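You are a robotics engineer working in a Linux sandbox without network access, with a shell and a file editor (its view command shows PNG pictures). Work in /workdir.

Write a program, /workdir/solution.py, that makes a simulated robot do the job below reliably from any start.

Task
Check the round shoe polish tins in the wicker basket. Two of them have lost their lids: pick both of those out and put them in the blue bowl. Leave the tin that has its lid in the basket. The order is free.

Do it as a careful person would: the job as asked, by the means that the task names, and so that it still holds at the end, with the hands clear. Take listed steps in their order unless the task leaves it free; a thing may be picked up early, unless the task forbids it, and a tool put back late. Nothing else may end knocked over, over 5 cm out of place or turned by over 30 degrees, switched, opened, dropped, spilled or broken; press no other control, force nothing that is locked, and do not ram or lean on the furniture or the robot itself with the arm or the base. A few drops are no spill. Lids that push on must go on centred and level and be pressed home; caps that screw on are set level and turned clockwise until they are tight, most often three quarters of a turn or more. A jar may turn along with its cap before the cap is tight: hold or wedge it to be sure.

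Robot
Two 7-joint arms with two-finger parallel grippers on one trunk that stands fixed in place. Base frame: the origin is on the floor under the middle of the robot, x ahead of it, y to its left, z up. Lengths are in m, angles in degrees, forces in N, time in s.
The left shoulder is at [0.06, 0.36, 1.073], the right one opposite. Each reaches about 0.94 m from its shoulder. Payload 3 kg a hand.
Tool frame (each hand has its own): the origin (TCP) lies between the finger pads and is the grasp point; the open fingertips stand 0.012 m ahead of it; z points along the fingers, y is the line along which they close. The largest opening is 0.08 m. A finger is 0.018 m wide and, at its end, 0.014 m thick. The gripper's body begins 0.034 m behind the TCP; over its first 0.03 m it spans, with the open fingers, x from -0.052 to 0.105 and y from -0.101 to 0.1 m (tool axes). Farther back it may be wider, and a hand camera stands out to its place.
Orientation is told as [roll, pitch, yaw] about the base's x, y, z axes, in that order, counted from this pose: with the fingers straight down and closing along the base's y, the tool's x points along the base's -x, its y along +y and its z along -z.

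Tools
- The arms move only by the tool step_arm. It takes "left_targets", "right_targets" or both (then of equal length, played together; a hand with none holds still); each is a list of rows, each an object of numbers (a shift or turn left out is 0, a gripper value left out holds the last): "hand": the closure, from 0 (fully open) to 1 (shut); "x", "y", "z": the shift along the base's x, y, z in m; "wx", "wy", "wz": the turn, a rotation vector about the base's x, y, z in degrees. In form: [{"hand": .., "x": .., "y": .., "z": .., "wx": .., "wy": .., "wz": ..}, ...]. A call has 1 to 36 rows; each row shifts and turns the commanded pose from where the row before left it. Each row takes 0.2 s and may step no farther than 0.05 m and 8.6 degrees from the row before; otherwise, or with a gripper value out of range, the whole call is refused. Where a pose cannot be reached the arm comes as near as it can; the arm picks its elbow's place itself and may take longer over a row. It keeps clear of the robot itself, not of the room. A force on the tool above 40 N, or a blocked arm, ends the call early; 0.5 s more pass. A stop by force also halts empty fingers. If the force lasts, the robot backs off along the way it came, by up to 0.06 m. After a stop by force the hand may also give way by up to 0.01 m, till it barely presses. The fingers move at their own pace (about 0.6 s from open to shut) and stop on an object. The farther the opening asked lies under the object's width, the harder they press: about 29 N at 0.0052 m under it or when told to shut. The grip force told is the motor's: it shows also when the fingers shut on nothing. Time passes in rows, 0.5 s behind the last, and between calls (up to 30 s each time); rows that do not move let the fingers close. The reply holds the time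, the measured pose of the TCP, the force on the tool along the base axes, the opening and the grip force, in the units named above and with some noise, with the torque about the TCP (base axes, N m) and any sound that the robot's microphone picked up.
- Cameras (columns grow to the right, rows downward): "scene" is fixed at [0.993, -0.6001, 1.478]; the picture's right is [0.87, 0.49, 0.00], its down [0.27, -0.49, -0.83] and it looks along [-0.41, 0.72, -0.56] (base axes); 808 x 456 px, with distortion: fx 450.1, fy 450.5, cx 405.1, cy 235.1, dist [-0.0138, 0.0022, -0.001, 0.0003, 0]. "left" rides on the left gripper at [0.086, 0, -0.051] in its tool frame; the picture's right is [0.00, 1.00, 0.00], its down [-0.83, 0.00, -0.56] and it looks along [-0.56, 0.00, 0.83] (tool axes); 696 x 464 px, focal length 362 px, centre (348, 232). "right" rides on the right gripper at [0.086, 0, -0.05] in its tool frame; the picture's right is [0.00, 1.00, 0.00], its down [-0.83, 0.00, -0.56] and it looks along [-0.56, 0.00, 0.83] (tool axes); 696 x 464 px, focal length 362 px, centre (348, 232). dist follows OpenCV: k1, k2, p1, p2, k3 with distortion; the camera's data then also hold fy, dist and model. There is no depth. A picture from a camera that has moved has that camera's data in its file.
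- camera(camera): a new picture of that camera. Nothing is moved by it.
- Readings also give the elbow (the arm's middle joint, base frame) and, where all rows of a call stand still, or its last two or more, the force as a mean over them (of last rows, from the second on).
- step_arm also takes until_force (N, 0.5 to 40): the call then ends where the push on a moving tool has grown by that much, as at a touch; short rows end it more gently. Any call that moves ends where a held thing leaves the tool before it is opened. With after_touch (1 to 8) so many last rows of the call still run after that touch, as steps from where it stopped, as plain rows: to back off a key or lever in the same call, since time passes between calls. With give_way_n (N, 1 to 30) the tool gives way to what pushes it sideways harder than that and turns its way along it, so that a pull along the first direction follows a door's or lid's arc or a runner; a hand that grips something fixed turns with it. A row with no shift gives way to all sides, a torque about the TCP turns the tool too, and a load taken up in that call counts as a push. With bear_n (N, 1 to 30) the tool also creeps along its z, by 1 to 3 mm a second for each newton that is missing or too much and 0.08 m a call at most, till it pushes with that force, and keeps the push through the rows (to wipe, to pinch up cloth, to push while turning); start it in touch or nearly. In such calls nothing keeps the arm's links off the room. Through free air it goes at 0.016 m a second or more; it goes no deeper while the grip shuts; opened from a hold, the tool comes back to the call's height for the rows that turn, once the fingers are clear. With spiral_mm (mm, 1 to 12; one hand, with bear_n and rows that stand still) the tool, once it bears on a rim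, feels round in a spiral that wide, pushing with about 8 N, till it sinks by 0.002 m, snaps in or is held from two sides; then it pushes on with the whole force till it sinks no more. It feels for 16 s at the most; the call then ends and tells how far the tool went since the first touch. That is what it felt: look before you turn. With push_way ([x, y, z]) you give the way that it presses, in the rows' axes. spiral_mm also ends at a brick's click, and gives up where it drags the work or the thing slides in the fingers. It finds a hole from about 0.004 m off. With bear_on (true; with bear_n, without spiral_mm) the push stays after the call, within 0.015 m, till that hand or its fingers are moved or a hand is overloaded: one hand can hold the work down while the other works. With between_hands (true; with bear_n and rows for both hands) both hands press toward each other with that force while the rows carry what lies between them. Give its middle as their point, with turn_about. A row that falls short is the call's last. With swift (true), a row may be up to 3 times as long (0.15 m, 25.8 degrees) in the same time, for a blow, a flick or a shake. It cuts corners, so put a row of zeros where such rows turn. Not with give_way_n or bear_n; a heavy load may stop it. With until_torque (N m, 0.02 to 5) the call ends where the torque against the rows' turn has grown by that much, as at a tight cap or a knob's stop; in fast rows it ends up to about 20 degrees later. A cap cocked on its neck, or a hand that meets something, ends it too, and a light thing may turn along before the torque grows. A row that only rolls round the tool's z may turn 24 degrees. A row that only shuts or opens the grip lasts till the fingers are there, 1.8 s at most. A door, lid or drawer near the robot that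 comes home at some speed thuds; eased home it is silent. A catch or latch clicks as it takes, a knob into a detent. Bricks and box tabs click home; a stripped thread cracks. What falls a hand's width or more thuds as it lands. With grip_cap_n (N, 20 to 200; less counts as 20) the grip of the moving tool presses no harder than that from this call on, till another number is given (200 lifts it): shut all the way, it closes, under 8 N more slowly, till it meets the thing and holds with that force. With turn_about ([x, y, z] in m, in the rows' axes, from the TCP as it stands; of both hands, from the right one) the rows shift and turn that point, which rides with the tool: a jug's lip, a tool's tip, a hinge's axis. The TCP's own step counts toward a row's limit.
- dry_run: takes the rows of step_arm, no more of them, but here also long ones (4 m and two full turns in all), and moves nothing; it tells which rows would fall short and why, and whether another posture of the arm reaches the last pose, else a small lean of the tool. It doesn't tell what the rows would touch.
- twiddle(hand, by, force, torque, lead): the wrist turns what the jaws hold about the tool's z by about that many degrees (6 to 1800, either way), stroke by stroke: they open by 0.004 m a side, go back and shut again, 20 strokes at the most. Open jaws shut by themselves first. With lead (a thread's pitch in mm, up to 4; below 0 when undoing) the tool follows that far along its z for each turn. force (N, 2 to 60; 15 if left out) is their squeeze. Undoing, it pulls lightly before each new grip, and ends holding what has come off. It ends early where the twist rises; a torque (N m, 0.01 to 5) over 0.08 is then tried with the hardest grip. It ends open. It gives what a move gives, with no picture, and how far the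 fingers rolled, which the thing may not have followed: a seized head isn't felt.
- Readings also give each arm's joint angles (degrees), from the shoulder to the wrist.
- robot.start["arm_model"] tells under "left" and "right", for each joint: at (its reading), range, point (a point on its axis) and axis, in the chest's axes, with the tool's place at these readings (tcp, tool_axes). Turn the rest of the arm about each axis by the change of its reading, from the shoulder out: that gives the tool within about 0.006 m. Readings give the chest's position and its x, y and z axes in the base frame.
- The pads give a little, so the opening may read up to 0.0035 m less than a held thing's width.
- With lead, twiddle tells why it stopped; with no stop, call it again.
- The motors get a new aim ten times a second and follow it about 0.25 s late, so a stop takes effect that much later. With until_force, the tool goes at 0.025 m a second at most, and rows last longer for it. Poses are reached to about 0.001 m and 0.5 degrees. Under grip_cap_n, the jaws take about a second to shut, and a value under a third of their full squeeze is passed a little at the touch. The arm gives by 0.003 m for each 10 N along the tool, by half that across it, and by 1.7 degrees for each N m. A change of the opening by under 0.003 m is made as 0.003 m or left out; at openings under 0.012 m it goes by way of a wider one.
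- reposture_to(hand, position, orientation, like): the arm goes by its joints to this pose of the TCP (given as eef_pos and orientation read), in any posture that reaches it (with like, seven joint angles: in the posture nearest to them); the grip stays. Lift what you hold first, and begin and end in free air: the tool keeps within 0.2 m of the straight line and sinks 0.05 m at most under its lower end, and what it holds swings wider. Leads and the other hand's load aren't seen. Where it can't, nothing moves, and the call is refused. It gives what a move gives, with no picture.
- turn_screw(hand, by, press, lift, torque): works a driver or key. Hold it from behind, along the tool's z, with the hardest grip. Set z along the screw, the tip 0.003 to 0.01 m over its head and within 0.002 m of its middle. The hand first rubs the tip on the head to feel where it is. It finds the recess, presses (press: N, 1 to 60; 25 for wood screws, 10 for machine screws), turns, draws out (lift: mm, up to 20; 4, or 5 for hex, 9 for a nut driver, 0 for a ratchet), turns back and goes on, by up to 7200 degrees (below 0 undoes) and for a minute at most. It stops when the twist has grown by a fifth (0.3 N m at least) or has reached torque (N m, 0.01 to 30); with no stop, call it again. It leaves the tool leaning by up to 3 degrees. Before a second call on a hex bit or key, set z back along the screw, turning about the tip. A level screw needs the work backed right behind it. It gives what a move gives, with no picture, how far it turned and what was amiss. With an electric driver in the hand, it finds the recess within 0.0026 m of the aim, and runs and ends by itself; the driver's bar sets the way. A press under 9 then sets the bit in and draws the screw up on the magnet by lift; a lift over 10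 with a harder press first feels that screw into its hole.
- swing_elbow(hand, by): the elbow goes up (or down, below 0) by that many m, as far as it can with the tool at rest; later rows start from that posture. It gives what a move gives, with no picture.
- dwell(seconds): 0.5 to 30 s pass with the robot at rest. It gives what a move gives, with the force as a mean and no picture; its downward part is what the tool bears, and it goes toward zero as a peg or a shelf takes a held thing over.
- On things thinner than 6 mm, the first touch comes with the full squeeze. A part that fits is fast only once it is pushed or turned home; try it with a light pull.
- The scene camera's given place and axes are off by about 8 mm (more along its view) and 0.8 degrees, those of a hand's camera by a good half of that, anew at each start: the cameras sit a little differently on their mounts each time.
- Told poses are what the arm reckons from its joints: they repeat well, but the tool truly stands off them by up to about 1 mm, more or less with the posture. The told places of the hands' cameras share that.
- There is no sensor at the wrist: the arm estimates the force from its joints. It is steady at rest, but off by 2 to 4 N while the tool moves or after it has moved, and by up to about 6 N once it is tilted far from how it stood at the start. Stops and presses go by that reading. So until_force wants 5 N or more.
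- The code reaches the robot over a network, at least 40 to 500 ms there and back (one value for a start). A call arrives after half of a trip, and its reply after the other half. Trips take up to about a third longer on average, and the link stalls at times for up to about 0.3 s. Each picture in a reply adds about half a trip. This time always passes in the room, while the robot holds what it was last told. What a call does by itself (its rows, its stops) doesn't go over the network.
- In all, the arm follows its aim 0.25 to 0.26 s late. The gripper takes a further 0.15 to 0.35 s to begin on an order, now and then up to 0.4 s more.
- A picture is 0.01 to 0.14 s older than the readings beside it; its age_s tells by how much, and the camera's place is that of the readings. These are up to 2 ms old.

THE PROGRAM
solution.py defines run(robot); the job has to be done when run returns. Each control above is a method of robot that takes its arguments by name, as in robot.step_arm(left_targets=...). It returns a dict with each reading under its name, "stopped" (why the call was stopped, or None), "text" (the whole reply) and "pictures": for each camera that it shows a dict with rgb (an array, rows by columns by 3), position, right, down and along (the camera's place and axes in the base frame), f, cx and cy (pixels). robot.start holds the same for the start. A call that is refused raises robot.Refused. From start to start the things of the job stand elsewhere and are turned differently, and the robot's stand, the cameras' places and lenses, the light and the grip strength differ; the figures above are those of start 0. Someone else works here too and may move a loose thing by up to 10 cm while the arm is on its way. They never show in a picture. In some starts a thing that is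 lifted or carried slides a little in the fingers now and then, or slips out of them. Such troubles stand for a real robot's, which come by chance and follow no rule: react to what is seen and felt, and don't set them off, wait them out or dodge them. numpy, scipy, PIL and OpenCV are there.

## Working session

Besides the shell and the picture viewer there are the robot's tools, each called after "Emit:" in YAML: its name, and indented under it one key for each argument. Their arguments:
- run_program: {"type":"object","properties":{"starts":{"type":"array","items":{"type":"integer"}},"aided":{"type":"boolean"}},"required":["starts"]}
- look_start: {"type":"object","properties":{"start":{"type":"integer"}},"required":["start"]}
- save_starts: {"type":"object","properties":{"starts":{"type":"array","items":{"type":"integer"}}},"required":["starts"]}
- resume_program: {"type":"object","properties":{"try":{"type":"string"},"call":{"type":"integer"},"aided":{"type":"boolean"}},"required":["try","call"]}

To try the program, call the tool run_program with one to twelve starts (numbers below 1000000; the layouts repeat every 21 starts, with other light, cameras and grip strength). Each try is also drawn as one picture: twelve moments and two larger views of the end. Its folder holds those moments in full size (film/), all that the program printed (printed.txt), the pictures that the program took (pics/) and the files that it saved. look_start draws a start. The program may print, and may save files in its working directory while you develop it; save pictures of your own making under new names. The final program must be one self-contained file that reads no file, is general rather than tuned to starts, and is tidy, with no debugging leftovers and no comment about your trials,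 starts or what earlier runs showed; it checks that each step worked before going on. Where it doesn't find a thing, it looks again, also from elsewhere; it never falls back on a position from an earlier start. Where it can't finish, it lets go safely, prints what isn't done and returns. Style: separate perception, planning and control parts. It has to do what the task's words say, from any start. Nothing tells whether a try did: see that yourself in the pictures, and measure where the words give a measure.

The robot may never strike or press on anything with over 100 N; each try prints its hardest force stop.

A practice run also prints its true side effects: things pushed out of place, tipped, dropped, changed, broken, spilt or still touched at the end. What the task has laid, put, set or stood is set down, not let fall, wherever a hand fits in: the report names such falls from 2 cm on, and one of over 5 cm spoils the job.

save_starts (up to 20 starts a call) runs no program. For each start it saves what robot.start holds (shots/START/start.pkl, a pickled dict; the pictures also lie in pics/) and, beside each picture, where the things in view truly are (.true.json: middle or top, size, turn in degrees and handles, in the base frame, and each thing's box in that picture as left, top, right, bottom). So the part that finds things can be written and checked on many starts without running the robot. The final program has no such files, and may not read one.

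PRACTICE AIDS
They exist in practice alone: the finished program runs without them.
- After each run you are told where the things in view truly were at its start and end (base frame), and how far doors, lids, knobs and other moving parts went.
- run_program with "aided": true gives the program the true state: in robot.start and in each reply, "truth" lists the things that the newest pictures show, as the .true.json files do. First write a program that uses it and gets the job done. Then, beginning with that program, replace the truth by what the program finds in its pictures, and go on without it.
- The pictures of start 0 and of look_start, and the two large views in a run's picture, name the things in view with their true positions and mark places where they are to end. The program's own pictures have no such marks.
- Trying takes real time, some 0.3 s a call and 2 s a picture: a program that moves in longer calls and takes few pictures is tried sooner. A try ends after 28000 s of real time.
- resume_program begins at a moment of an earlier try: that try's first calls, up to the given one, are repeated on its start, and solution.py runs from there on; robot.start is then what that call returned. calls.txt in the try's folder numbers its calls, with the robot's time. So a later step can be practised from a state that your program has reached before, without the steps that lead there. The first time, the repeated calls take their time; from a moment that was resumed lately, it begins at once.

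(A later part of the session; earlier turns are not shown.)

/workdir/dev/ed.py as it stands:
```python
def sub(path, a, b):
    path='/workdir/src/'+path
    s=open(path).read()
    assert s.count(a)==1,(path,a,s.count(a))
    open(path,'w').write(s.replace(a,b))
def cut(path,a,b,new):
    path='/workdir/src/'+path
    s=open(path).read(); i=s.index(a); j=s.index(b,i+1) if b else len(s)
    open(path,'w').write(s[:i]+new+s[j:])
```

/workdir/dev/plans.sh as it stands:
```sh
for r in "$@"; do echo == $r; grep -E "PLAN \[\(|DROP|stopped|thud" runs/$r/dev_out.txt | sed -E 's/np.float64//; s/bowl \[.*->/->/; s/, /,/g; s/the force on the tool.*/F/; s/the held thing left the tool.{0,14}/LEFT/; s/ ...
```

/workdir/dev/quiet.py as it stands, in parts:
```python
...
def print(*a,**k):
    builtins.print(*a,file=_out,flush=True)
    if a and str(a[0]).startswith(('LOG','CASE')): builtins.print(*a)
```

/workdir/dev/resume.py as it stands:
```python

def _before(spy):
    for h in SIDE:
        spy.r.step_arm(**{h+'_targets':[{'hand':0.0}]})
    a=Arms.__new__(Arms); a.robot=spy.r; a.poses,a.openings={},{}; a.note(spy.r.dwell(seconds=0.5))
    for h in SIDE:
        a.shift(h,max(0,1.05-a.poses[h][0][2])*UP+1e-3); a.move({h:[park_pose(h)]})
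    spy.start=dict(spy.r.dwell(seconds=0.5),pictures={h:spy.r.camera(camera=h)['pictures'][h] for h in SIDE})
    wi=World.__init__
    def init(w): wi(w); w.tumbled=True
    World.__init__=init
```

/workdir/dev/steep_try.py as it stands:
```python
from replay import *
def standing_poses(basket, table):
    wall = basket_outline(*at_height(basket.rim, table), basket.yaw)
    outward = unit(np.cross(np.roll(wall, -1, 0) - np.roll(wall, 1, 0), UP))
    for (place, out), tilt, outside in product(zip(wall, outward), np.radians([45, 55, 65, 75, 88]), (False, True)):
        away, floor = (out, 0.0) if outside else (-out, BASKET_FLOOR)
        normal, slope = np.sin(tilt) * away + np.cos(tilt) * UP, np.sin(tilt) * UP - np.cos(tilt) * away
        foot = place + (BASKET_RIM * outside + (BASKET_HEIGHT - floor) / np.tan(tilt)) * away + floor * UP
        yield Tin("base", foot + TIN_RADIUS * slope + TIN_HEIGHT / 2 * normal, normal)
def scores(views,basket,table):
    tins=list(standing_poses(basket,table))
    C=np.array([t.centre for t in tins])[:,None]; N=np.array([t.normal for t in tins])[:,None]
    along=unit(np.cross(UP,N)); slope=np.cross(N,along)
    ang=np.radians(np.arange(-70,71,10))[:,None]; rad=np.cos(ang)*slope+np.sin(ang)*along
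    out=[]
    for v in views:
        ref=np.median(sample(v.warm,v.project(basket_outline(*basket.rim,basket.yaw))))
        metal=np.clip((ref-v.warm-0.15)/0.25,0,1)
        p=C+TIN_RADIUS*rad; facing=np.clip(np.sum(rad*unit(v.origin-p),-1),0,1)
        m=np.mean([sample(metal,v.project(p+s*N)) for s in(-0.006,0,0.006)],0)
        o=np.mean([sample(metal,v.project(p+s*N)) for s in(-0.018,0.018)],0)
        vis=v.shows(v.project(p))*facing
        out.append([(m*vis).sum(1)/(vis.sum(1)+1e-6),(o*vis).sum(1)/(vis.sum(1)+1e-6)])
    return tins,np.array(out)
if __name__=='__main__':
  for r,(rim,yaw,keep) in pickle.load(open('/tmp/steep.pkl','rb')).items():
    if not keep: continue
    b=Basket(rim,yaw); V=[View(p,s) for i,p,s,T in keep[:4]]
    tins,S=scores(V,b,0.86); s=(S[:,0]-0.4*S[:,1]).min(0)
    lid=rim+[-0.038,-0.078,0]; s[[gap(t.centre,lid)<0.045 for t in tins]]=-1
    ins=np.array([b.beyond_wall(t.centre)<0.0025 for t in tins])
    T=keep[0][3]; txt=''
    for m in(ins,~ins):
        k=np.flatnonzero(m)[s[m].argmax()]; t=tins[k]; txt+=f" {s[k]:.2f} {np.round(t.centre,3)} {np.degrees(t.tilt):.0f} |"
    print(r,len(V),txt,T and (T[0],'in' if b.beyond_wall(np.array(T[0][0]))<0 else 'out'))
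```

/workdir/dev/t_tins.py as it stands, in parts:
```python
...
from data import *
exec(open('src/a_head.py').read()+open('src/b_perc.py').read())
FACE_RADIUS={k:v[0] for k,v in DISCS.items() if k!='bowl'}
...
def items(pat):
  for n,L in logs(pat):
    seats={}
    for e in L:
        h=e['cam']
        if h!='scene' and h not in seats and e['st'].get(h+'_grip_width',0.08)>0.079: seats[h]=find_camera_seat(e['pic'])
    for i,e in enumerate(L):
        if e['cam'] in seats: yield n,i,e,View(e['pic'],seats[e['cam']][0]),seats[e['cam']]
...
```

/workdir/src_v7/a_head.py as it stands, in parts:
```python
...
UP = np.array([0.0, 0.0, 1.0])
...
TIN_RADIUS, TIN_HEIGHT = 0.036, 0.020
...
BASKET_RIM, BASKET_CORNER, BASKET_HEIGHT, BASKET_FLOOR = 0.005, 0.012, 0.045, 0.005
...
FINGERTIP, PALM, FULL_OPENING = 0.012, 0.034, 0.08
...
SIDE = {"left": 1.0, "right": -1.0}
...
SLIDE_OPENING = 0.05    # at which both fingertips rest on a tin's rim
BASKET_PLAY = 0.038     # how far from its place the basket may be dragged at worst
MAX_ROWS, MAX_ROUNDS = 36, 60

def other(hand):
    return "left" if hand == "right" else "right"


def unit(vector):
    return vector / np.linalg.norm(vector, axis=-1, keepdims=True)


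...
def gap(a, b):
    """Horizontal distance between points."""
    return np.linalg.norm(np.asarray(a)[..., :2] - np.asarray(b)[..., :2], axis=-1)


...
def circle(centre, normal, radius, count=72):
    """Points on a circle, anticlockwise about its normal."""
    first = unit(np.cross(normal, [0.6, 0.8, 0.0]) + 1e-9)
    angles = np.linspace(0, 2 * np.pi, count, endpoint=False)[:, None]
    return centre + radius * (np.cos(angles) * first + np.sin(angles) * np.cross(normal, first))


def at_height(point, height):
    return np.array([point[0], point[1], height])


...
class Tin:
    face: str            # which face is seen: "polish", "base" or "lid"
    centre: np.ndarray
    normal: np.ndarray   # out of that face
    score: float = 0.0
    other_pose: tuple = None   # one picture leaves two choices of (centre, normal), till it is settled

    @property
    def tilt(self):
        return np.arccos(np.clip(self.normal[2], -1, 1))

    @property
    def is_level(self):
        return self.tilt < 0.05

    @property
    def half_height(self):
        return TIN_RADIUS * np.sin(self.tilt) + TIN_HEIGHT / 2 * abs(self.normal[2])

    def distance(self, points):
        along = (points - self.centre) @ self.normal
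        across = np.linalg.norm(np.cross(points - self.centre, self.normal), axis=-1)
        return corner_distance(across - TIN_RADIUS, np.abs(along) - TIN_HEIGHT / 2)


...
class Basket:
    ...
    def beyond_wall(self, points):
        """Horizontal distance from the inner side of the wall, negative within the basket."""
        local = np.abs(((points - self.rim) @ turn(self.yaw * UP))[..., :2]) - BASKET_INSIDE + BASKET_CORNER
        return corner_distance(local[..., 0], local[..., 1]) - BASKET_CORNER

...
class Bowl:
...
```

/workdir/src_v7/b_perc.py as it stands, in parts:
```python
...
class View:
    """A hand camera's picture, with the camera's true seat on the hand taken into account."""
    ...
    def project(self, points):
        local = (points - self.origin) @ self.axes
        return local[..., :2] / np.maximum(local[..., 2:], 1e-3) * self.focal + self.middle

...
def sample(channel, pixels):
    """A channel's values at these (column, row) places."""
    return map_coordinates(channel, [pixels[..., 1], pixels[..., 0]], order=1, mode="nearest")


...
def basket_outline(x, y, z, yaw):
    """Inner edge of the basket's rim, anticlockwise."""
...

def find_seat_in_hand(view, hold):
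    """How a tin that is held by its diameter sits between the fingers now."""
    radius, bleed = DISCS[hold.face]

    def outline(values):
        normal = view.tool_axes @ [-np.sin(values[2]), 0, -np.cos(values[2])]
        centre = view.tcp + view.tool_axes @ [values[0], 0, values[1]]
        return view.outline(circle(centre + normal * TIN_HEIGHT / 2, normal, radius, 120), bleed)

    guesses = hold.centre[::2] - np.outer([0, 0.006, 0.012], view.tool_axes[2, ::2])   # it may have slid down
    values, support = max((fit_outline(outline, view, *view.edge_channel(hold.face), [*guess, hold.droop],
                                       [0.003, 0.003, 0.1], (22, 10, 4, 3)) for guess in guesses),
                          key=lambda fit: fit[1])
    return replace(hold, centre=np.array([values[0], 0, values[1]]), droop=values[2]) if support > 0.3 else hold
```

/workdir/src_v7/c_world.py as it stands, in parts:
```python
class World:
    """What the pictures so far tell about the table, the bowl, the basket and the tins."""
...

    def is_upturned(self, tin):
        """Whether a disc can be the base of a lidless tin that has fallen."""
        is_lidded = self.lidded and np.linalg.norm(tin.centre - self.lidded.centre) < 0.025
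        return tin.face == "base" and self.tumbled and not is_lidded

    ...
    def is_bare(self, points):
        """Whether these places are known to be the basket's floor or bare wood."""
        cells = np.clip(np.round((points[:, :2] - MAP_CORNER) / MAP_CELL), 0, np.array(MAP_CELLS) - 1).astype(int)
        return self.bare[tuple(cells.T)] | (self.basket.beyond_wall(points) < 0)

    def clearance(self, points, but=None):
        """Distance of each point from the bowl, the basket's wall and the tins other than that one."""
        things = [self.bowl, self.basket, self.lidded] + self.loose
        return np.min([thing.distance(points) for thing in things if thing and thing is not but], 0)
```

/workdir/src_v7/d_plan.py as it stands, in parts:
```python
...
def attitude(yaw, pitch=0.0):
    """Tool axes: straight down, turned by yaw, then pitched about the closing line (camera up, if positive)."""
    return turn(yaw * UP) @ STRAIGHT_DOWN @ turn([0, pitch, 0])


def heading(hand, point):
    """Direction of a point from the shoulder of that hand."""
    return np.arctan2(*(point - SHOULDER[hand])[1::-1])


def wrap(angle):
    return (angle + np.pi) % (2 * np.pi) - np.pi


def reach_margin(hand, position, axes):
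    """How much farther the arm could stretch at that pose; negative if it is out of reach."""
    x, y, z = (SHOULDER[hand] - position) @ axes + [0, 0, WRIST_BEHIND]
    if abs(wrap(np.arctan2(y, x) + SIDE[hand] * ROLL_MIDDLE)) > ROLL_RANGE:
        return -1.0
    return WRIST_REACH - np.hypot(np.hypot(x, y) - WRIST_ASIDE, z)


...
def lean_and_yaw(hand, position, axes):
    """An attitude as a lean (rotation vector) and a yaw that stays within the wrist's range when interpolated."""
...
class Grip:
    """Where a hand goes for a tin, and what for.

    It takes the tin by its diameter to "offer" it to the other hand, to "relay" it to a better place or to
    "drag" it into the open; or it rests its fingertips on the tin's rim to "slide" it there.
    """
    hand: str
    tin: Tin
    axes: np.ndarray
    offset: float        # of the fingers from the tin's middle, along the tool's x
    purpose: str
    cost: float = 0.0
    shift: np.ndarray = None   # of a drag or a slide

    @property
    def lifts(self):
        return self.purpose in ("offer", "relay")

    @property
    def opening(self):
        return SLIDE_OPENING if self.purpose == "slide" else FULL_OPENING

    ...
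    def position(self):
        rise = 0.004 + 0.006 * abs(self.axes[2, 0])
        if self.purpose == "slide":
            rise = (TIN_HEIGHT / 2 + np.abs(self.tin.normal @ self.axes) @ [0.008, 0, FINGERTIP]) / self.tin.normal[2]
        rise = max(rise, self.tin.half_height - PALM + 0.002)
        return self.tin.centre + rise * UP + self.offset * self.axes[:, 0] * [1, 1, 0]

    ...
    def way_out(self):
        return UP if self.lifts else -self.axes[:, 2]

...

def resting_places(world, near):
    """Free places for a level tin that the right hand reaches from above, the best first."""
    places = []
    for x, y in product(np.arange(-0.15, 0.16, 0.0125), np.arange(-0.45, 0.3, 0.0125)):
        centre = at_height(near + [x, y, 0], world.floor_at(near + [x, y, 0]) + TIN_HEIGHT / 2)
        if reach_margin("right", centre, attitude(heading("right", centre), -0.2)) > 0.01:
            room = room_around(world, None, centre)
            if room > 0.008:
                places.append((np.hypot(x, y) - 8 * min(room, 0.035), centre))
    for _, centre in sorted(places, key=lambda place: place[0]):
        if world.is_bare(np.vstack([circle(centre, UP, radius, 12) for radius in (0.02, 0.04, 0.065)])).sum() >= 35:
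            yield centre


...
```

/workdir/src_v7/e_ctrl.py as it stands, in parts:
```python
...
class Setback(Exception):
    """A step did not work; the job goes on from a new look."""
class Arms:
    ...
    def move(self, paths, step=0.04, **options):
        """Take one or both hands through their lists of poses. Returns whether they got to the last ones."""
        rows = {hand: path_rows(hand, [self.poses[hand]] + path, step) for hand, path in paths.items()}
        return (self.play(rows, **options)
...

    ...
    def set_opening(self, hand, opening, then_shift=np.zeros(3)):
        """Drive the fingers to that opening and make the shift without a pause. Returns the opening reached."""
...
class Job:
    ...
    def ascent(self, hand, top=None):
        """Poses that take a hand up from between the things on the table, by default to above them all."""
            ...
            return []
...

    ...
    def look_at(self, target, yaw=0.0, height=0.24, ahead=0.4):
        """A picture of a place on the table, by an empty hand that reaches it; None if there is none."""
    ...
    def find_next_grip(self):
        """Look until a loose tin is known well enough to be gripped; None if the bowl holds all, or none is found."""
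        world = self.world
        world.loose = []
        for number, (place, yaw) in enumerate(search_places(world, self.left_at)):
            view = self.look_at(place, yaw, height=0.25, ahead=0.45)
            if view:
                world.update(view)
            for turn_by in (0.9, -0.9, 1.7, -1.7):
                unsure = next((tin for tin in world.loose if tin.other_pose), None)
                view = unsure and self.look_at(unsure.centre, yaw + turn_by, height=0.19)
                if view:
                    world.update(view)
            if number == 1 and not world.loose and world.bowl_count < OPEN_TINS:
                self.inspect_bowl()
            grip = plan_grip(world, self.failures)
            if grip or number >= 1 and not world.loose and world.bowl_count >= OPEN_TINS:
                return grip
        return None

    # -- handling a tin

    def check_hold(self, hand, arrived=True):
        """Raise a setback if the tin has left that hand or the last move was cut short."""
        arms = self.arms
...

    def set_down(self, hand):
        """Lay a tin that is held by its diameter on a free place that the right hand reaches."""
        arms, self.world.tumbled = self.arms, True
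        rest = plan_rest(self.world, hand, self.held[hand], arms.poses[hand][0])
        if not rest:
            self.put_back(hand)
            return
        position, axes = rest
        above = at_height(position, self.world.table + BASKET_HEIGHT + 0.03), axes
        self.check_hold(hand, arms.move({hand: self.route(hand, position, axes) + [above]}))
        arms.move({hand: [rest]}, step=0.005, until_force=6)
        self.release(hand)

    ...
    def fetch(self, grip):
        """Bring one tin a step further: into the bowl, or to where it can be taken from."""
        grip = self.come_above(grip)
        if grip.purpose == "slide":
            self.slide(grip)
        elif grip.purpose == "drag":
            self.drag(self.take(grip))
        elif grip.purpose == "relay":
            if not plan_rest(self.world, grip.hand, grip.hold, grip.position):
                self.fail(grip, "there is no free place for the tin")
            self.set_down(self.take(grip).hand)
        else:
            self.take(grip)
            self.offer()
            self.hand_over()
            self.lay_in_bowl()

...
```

```bash
cd /workdir && python3 - <<'E'
import sys; sys.path.insert(0,'dev')
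from ed import *
sub('a_head.py','''    @property
    def half_height(self):''','''    @property
    def downhill(self):
        return unit(self.normal * [1, 1, 0])

    @property
    def half_height(self):''')
sub('a_head.py','''BASKET_PLAY =''','''TOPPLE_BEHIND = 0.055   # how far behind a standing tin's middle the shut fingers come down
TOPPLE_PUSH = 0.08      # the level move that tips it away from what it leans on
BASKET_PLAY =''')
sub('a_head.py','MAX_ROWS, MAX_ROUNDS = 36, 60','MAX_ROWS, MAX_ROUNDS, MAX_TOPPLES = 36, 60, 5')
sub('b_perc.py','''def find_seat_in_hand(view, hold):''','''def standing_poses(basket, table):
    """The ways in which a tin can stand on its edge against either side of the basket's wall."""
    wall = basket_outline(*at_height(basket.rim, table), basket.yaw)
    outward = unit(np.cross(np.roll(wall, -1, 0) - np.roll(wall, 1, 0), UP))
    for (place, out), tilt, outside in product(zip(wall, outward), np.radians([45, 55, 65, 75, 88]), (False, True)):
        away, floor = (out, 0.0) if outside else (-out, BASKET_FLOOR)
        normal, slope = np.sin(tilt) * away + np.cos(tilt) * UP, np.sin(tilt) * UP - np.cos(tilt) * away
        foot = place + (BASKET_RIM * outside + (BASKET_HEIGHT - floor) / np.tan(tilt)) * away + floor * UP
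        yield Tin("base", foot + TIN_RADIUS * slope + TIN_HEIGHT / 2 * normal, normal)


def find_standing_tins(views, basket, table):
    """Poses of a tin against the basket's wall that several views bear out, the likeliest first.

    A steep base mirrors the wicker, so such a tin is known by its bright side and by hiding the weave.
    """
    tins = list(standing_poses(basket, table))
    centres, normals = np.array([[tin.centre, tin.normal] for tin in tins]).transpose(1, 0, 2)[:, :, None]
    along, angles = unit(np.cross(UP, normals)), np.radians(np.arange(-180, 180, 12))[:, None]
    spokes = np.cos(angles) * np.cross(normals, along) + np.sin(angles) * along
    sides, weaves, shares = [], [], []
    for view in views:
        wicker = np.median(sample(view.warm, view.project(basket_outline(*basket.rim, basket.yaw))))
        metal, texture = np.clip((wicker - view.warm - 0.15) / 0.25, 0, 1), view.rough - view.warm
        weave = np.median(sample(texture, view.project(circle(at_height(basket.rim, table), UP, 0.03))))
        side = centres + TIN_RADIUS * spokes
        facing = np.maximum(np.sum(spokes * unit(view.origin - side), -1), 0) * (np.cos(angles[:, 0]) > 0.3) + 1e-6
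        band = sum(weight * sample(metal, view.project(side + offset * normals))
                   for offset, weight in ((-0.018, -0.2), (-0.006, 0.33), (0, 0.34), (0.006, 0.33), (0.018, -0.2)))
        sides.append(np.average(band, 1, facing))
        face = view.project(centres + 0.008 * normals + 0.024 * spokes)
        weaves.append(sample(np.clip(2 * texture / weave - 0.8, 0, 1) * (1 - metal), face).mean(1))
        shares.append(np.maximum(np.sum(normals * unit(view.origin - centres), -1)[:, 0], 0.01))
    inside = basket.beyond_wall(centres[:, 0]) < 0
    scores = np.min(sides, 0) - 0.6 * np.average(weaves, 0, shares) + 0.3 * inside
    return [replace(tins[index], score=scores[index]) for index in np.argsort(-scores) if scores[index] > 0.5]


def find_seat_in_hand(view, hold):''')
sub('c_world.py','''    def is_upturned(self, tin):''','''    def update_standing(self, views):
        """Note a tin that stands against the basket's wall and has room to fall away from it."""
        for tin in find_standing_tins(views, self.basket, self.table):
            landing = circle(tin.centre + 0.05 * tin.downhill, UP, 0.025, 12)
            known = [other for other in [self.lidded] + self.loose if other and gap(other.centre, tin.centre) < 0.05]
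            if not known and self.is_bare(landing).mean() > 0.6:
                self.loose.append(tin)
                return

    def is_upturned(self, tin):''')
sub('d_plan.py','''    "drag" it into the open; or it rests its fingertips on the tin's rim to "slide" it there.
''','''    "drag" it into the open; or it rests its fingertips on the tin's rim to "slide" it there; or it comes
    down behind a standing tin to "topple" it.
''')
sub('d_plan.py','# of a drag or a slide','# of the hand in a drag, a slide or a topple')
sub('d_plan.py','''        return SLIDE_OPENING if self.purpose == "slide" else FULL_OPENING''','''        return {"slide": SLIDE_OPENING, "topple": 0.0}.get(self.purpose, FULL_OPENING)''')
sub('d_plan.py','''        rise = 0.004 + 0.006 * abs(self.axes[2, 0])
''','''        if self.purpose == "topple":
            return self.tin.centre - TOPPLE_BEHIND * self.tin.downhill + self.offset * UP
        rise = 0.004 + 0.006 * abs(self.axes[2, 0])
''')
sub('d_plan.py','''    offset: float        # of the fingers from the tin's middle, along the tool's x''','''    offset: float        # of the fingers from the tin's middle, along the tool's x (upward, to topple it)''')
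sub('d_plan.py','''        return UP if self.lifts else -self.axes[:, 2]''','''        return -self.axes[:, 2] if self.purpose in ("drag", "slide") else UP''')
sub('d_plan.py','''def resting_places(world, near):''','''def plan_topple(world, failures):
    """The best way to tip a steep tin over with shut fingers that pass just above the basket's wall, or None."""
    if sum(failed.purpose == "topple" for failed in failures) >= MAX_TOPPLES:
        return None
    grips = []
    for tin, hand, yaw, pitch in product([tin for tin in world.loose if tin.tilt > 0.7 and not tin.other_pose], SIDE,
                                         np.radians(np.arange(-180, 180, 30)), np.radians([0, -15, -30, 15, 30])):
        grip = Grip(hand, tin, attitude(yaw, pitch), world.basket.rim[2] + 0.007 + FINGERTIP - tin.centre[2], "topple",
                    abs(pitch) + 0.2 * abs(wrap(yaw - heading(hand, tin.centre))), TOPPLE_PUSH * tin.downhill)
        if all(reach_margin(hand, grip.position + shift, grip.axes) > 0.003 and grip.clearance(world, tin, shift) > 0.003
               for shift in np.outer([0, 0.5, 1], grip.shift)):
            grips.append(grip)
    return min(grips, key=lambda grip: grip.cost, default=None)


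def resting_places(world, near):''')
sub('e_ctrl.py','''                return grip
        return None
''','''                return grip
        views = list(filter(None, (self.look_at(at_height(world.basket.rim, world.table), yaw, height=0.25, ahead=0.45)
                                   for yaw in (0.0, 1.2, -1.2))))
        if len(views) > 1:
            world.update_standing(views)
        return plan_topple(world, self.failures)
''')
sub('e_ctrl.py','''    def set_down(self, hand):''','''    def topple(self, grip):
        """Tip a standing tin away from what it leans on; the next look tells whether it fell."""
        arms, hand, self.world.tumbled = self.arms, grip.hand, True
        self.failures.append(grip)
        arms.set_opening(hand, grip.opening)
        landed = arms.move({hand: [(grip.position, grip.axes)]}, step=0.005, until_force=6)
        if landed:
            arms.shift(hand, grip.shift, step=0.004, until_force=6)
        self.left_at = arms.poses[hand][0]
        arms.move({hand: self.ascent(hand)})
        arms.set_opening(hand, FULL_OPENING)
        if not landed:
            raise Setback("the fingers did not get behind the tin")

    def set_down(self, hand):''')
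sub('e_ctrl.py','''        elif grip.purpose == "drag":''','''        elif grip.purpose == "topple":
            self.topple(grip)
        elif grip.purpose == "drag":''')
sub('c_world.py','''            known = [other for other in [self.lidded] + self.loose if other and gap(other.centre, tin.centre) < 0.05]
''','''            known = [old for old in [self.lidded] + self.loose if old and gap(old.centre, tin.centre) < 0.055]
''')
E
cat > dev/t_steep.py <<'E'
from replay import *
for r,(rim,yaw,keep) in pickle.load(open('/tmp/steep.pkl','rb')).items():
    if not keep: continue
    w=World(); w.table=0.86; w.basket=b=Basket(rim,yaw); w.bare[:]=True
    L=pickle.load(open(f'runs/{r}/log.pkl','rb')); w.bowl=Bowl(at_height([t for t in L[0]['truth'] if t['name']=='drip bowl'][0]['centre'],0.971))
    w.lidded=Tin('lid',at_height(rim+[-0.038,-0.078,0],0.877),UP)
    V=[View(p,s) for i,p,s,T in keep[:4]]; t0=time.time(); w.update_standing(V); g=plan_topple(w,[]); T=keep[0][3]
    print(r,len(V),[(round(float(t.score),2),np.round(t.centre[:2],3).tolist(),round(np.degrees(t.tilt)),np.round(t.downhill[:2],1).tolist()) for t in w.loose],T and (T[0][0][:2],T[0][1]),g and (g.hand,round(np.degrees(lean_and_yaw(g.hand,g.position,g.axes)[3])),round(np.degrees(np.arcsin(g.axes[2,0])))),round(time.time()-t0,1))
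E
OMP_NUM_THREADS=1 python3 dev/t_steep.py; awk 'length>120{print FILENAME": "FNR": "length}' src/*.py
```

```text
028_start29 4 [(0.99, [0.679, -0.055], 45, [0.0, -1.0])] ([0.678, -0.051], 125) ('right', 30, 0) 0.1
028_start36 1 [(0.93, [0.716, 0.031], 75, [0.0, 1.0])] ([0.715, 0.035], 114) ('right', 30, 0) 0.1
029_start22 3 [(0.87, [0.728, -0.066], 65, [0.0, 1.0])] ([0.729, -0.066], 110) ('right', 60, 0) 0.1
029_start31 1 [(0.9, [0.701, -0.032], 75, [0.0, 1.0])] ([0.702, -0.027], 117) ('right', 90, 0) 0.1
029_start35 4 [(0.9, [0.714, -0.055], 45, [0.0, -1.0])] ([0.713, -0.05], 122) ('left', -30, 0) 0.1
029_start39 4 [(0.57, [0.895, -0.15], 88, [-1.0, 0.0])] ([0.887, -0.156], 127) None 0.1
036_start252 2 [(0.98, [0.767, -0.087], 45, [1.0, 0.0])] ([0.765, -0.095], 129) ('right', 30, 0) 0.1
036_start260 1 [(0.98, [0.688, -0.046], 88, [0.0, -1.0])] ([0.693, -0.051], 121) ('left', -30, 0) 0.1
036_start270 2 [(0.79, [0.786, -0.12], 88, [0.0, -1.0])] ([0.792, -0.121], 105) ('right', 0, 0) 0.1
036_start271 2 [(0.67, [0.656, -0.004], 45, [0.0, -1.0])] ([0.643, -0.009], 137) ('right', 90, -30) 0.1
031_start39 2 [] [] None 0.0
028_start38 1 [(0.66, [0.695, -0.105], 45, [0.0, -1.0])] ([0.684, -0.108], 42) ('right', 30, 0) 0.1
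src/d_plan.py: 269: 121
```

```bash
cd /workdir && python3 - <<'E'
import sys; sys.path.insert(0,'dev')
from ed import *
sub('d_plan.py','''            return self.tin.centre - TOPPLE_BEHIND * self.tin.downhill + self.offset * UP
''','''            rise = BASKET_HEIGHT + 0.006 + FINGERTIP - self.tin.half_height
            return self.tin.centre + rise * UP - TOPPLE_BEHIND * self.tin.downhill
''')
sub('d_plan.py',""", along the tool's x (upward, to topple it)""",""", along the tool's x""")
cut('d_plan.py','    grips = []\n','    return min(grips','''    grips, steep = [], [tin for tin in world.loose if tin.tilt > 0.7 and not tin.other_pose]
    for tin, hand, yaw, pitch in product(steep, SIDE, np.radians(range(-180, 180, 30)), np.radians(range(-30, 31, 15))):
        cost = abs(pitch) + 0.2 * abs(wrap(yaw - heading(hand, tin.centre)))
        grip = Grip(hand, tin, attitude(yaw, pitch), 0.0, "topple", cost, TOPPLE_PUSH * tin.downhill)
        if all(min(reach_margin(hand, grip.position + shift, grip.axes), grip.clearance(world, tin, shift)) > 0.003
               for shift in np.outer([0, 0.5, 1], grip.shift)):
            grips.append(grip)
''')
E
OMP_NUM_THREADS=1 python3 dev/t_steep.py | sed -E 's/\[\(.*\)\]//' | tr '\n' ';'; awk 'length>120{print FILENAME": "FNR": "length}' src/*.py; cp -r src src_v8; ./mk.sh dev/resume.py; grep -E "LOOK.*#(16|24) " runs/036_start252/dev_out.txt runs/036_start270/dev_out.txt runs/029_start22/dev_out.txt | cut -c1-90
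```

```text
028_start29 4  ([0.678, -0.051], 125) ('right', 30, 0) 0.1;028_start36 1  ([0.715, 0.035], 114) ('right', 30, 0) 0.1;029_start22 3  ([0.729, -0.066], 110) ('right', 60, 0) 0.1;029_start31 1  ([0.702, -0.027], 117) ('right', 90, 0) 0.1;029_start35 4  ([0.713, -0.05], 122) ('left', -30, 0) 0.1;029_start39 4  ([0.887, -0.156], 127) None 0.1;036_start252 2  ([0.765, -0.095], 129) ('right', 30, 0) 0.1;036_start260 1  ([0.693, -0.051], 121) ('left', -30, 0) 0.1;036_start270 2  ([0.792, -0.121], 105) ('right', 30, 0) 0.1;036_start271 2  ([0.643, -0.009], 137) ('right', 60, -15) 0.1;031_start39 2 [] [] None 0.0;028_start38 1  ([0.684, -0.108], 42) ('right', 30, 0) 0.1;built
runs/036_start252/dev_out.txt:62 find_next_grip>look_at LOOK right #16 [0.791, 0.231, 0.87
runs/036_start252/dev_out.txt:82 find_next_grip>look_at LOOK right #24 [0.791, 0.231, 0.87
runs/036_start270/dev_out.txt:60 come_above>confirm LOOK right #16 [0.835, -0.182, 0.875]/
runs/036_start270/dev_out.txt:91 find_next_grip>look_at LOOK right #24 [0.812, 0.131, 0.87
runs/029_start22/dev_out.txt:69 find_next_grip>look_at LOOK right #16 [0.729, -0.066, 0.89
runs/029_start22/dev_out.txt:89 find_next_grip>look_at LOOK right #24 [0.729, -0.066, 0.89
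```

Emit:
resume_program:
  try: "036_start252"
  call: 61
  aided: true

```text
start 252: the program ran to its end; ended at 393 s after 124 calls; force stops 0; side effects: none; picture: runs/038_start252/film.png
truly, at the start (base frame, m): brown shoe polish tin middle [0.806, -0.095, 0.875], turned -90.0 degrees; drip bowl middle [0.777, 0.233, 0.915], turned 155.0 degrees; brown shoe polish tin middle [0.839, -0.17, 0.875], turned -90.0 degrees; black shoe polish tin lid middle [0.783, -0.228, 0.883], turned -90.0 degrees; black shoe polish tin middle [0.783, -0.228, 0.875], turned -90.0 degrees; welcome basket middle [0.821, -0.15, 0.882], turned -90.0 degrees
truly, at the end (base frame, m): brown shoe polish tin middle [0.791, 0.231, 0.874], turned -58.0 degrees; drip bowl middle [0.776, 0.232, 0.915], turned 155.0 degrees; brown shoe polish tin middle [0.792, 0.241, 0.894], turned 33.0 degrees
truly, parts that move: ultrasonic cleaner start button slides from 0 (shut) to 2 (open) mm: -0 at the start, -0 to -0 on the way, -0 at the end; ultrasonic cleaner timer turns from 0 (shut) to 120 (open) degrees: 0 at the start, 0 to 0 on the way, 0 at the end; UV steriliser start button slides from 0 (shut) to 2 (open) mm: -0 at the start, -0 to -0 on the way, -0 at the end; battery charger switch turns from -7 (shut) to 7 (open) degrees: -7 at the start, -7 to -7 on the way, -7 at the end; battery charger spring contact slides from 0 (shut) to 2 (open) mm: -0 at the start, -0 to -0 on the way, -0 at the end; battery tester spring contact slides from 0 (shut) to 2 (open) mm: -0 at the start, -0 to -0 on the way, -0 at the end; battery tester test button slides from 0 (shut) to 2 (open) mm: -0 at the start, -0 to -0 on the way, -0 at the end; ultrasonic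 cleaner lid turns from 0 (shut) to 100 (open) degrees: -0 at the start, -0 to -0 on the way, -0 at the end
Done: both lidless tins are in the bowl.
```

```bash
cd /workdir && bash dev/plans.sh 038_start252 | tail -40; cat mk.sh; ls
```

```text
== 038_start252
   PLAN [('base',[0.802,-0.087,0.876],0,False)] -> ('right','slide',53,0,0,(5.2),([ 1.37487113e-02,-3.21865335e-02]))
80 t324 slide R 24 [0.8005,-0.0857,0.8972] [0,0,52] w 0.05 F [-2,1,1] stopped in row 24 (right hand): F
   PLAN [('base',[0.814,-0.115,0.877],0,False)] -> ('right','offer',15,0,0,(0.0),None)
#!/bin/bash
cd /workdir; if [ "$1" = final ]; then cat src/*.py > solution.py; else cat src/*.py dev/wrap.py "$@" > solution.py; fi; python3 -m py_compile solution.py && echo built
__pycache__
dev
mk.sh
mont.py
pics
runs
shots
solution.py
src
src_v1
src_v2
src_v3
src_v4
src_v5
src_v6
src_v7
src_v8
start0
summ.py
```

```bash
cd /workdir && cat dev/plans.sh; ls runs/038_start252; cat runs/038_start252/printed.txt | cut -c1-220 | head -80
```

```text
for r in "$@"; do echo == $r; grep -E "PLAN \[\(|DROP|stopped|thud" runs/$r/dev_out.txt | sed -E 's/np.float64//; s/bowl \[.*->/->/; s/, /,/g; s/the force on the tool.*/F/; s/the held thing left the tool.{0,14}/LEFT/; s/array//; s/,-?[0-9.]+e-[12][0-9]//' | uniq | cut -c1-175; done
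calls.txt
dev_out.txt
film
film.png
log.pkl
pics
printed.txt
solution.py
Done: both lidless tins are in the bowl.
```

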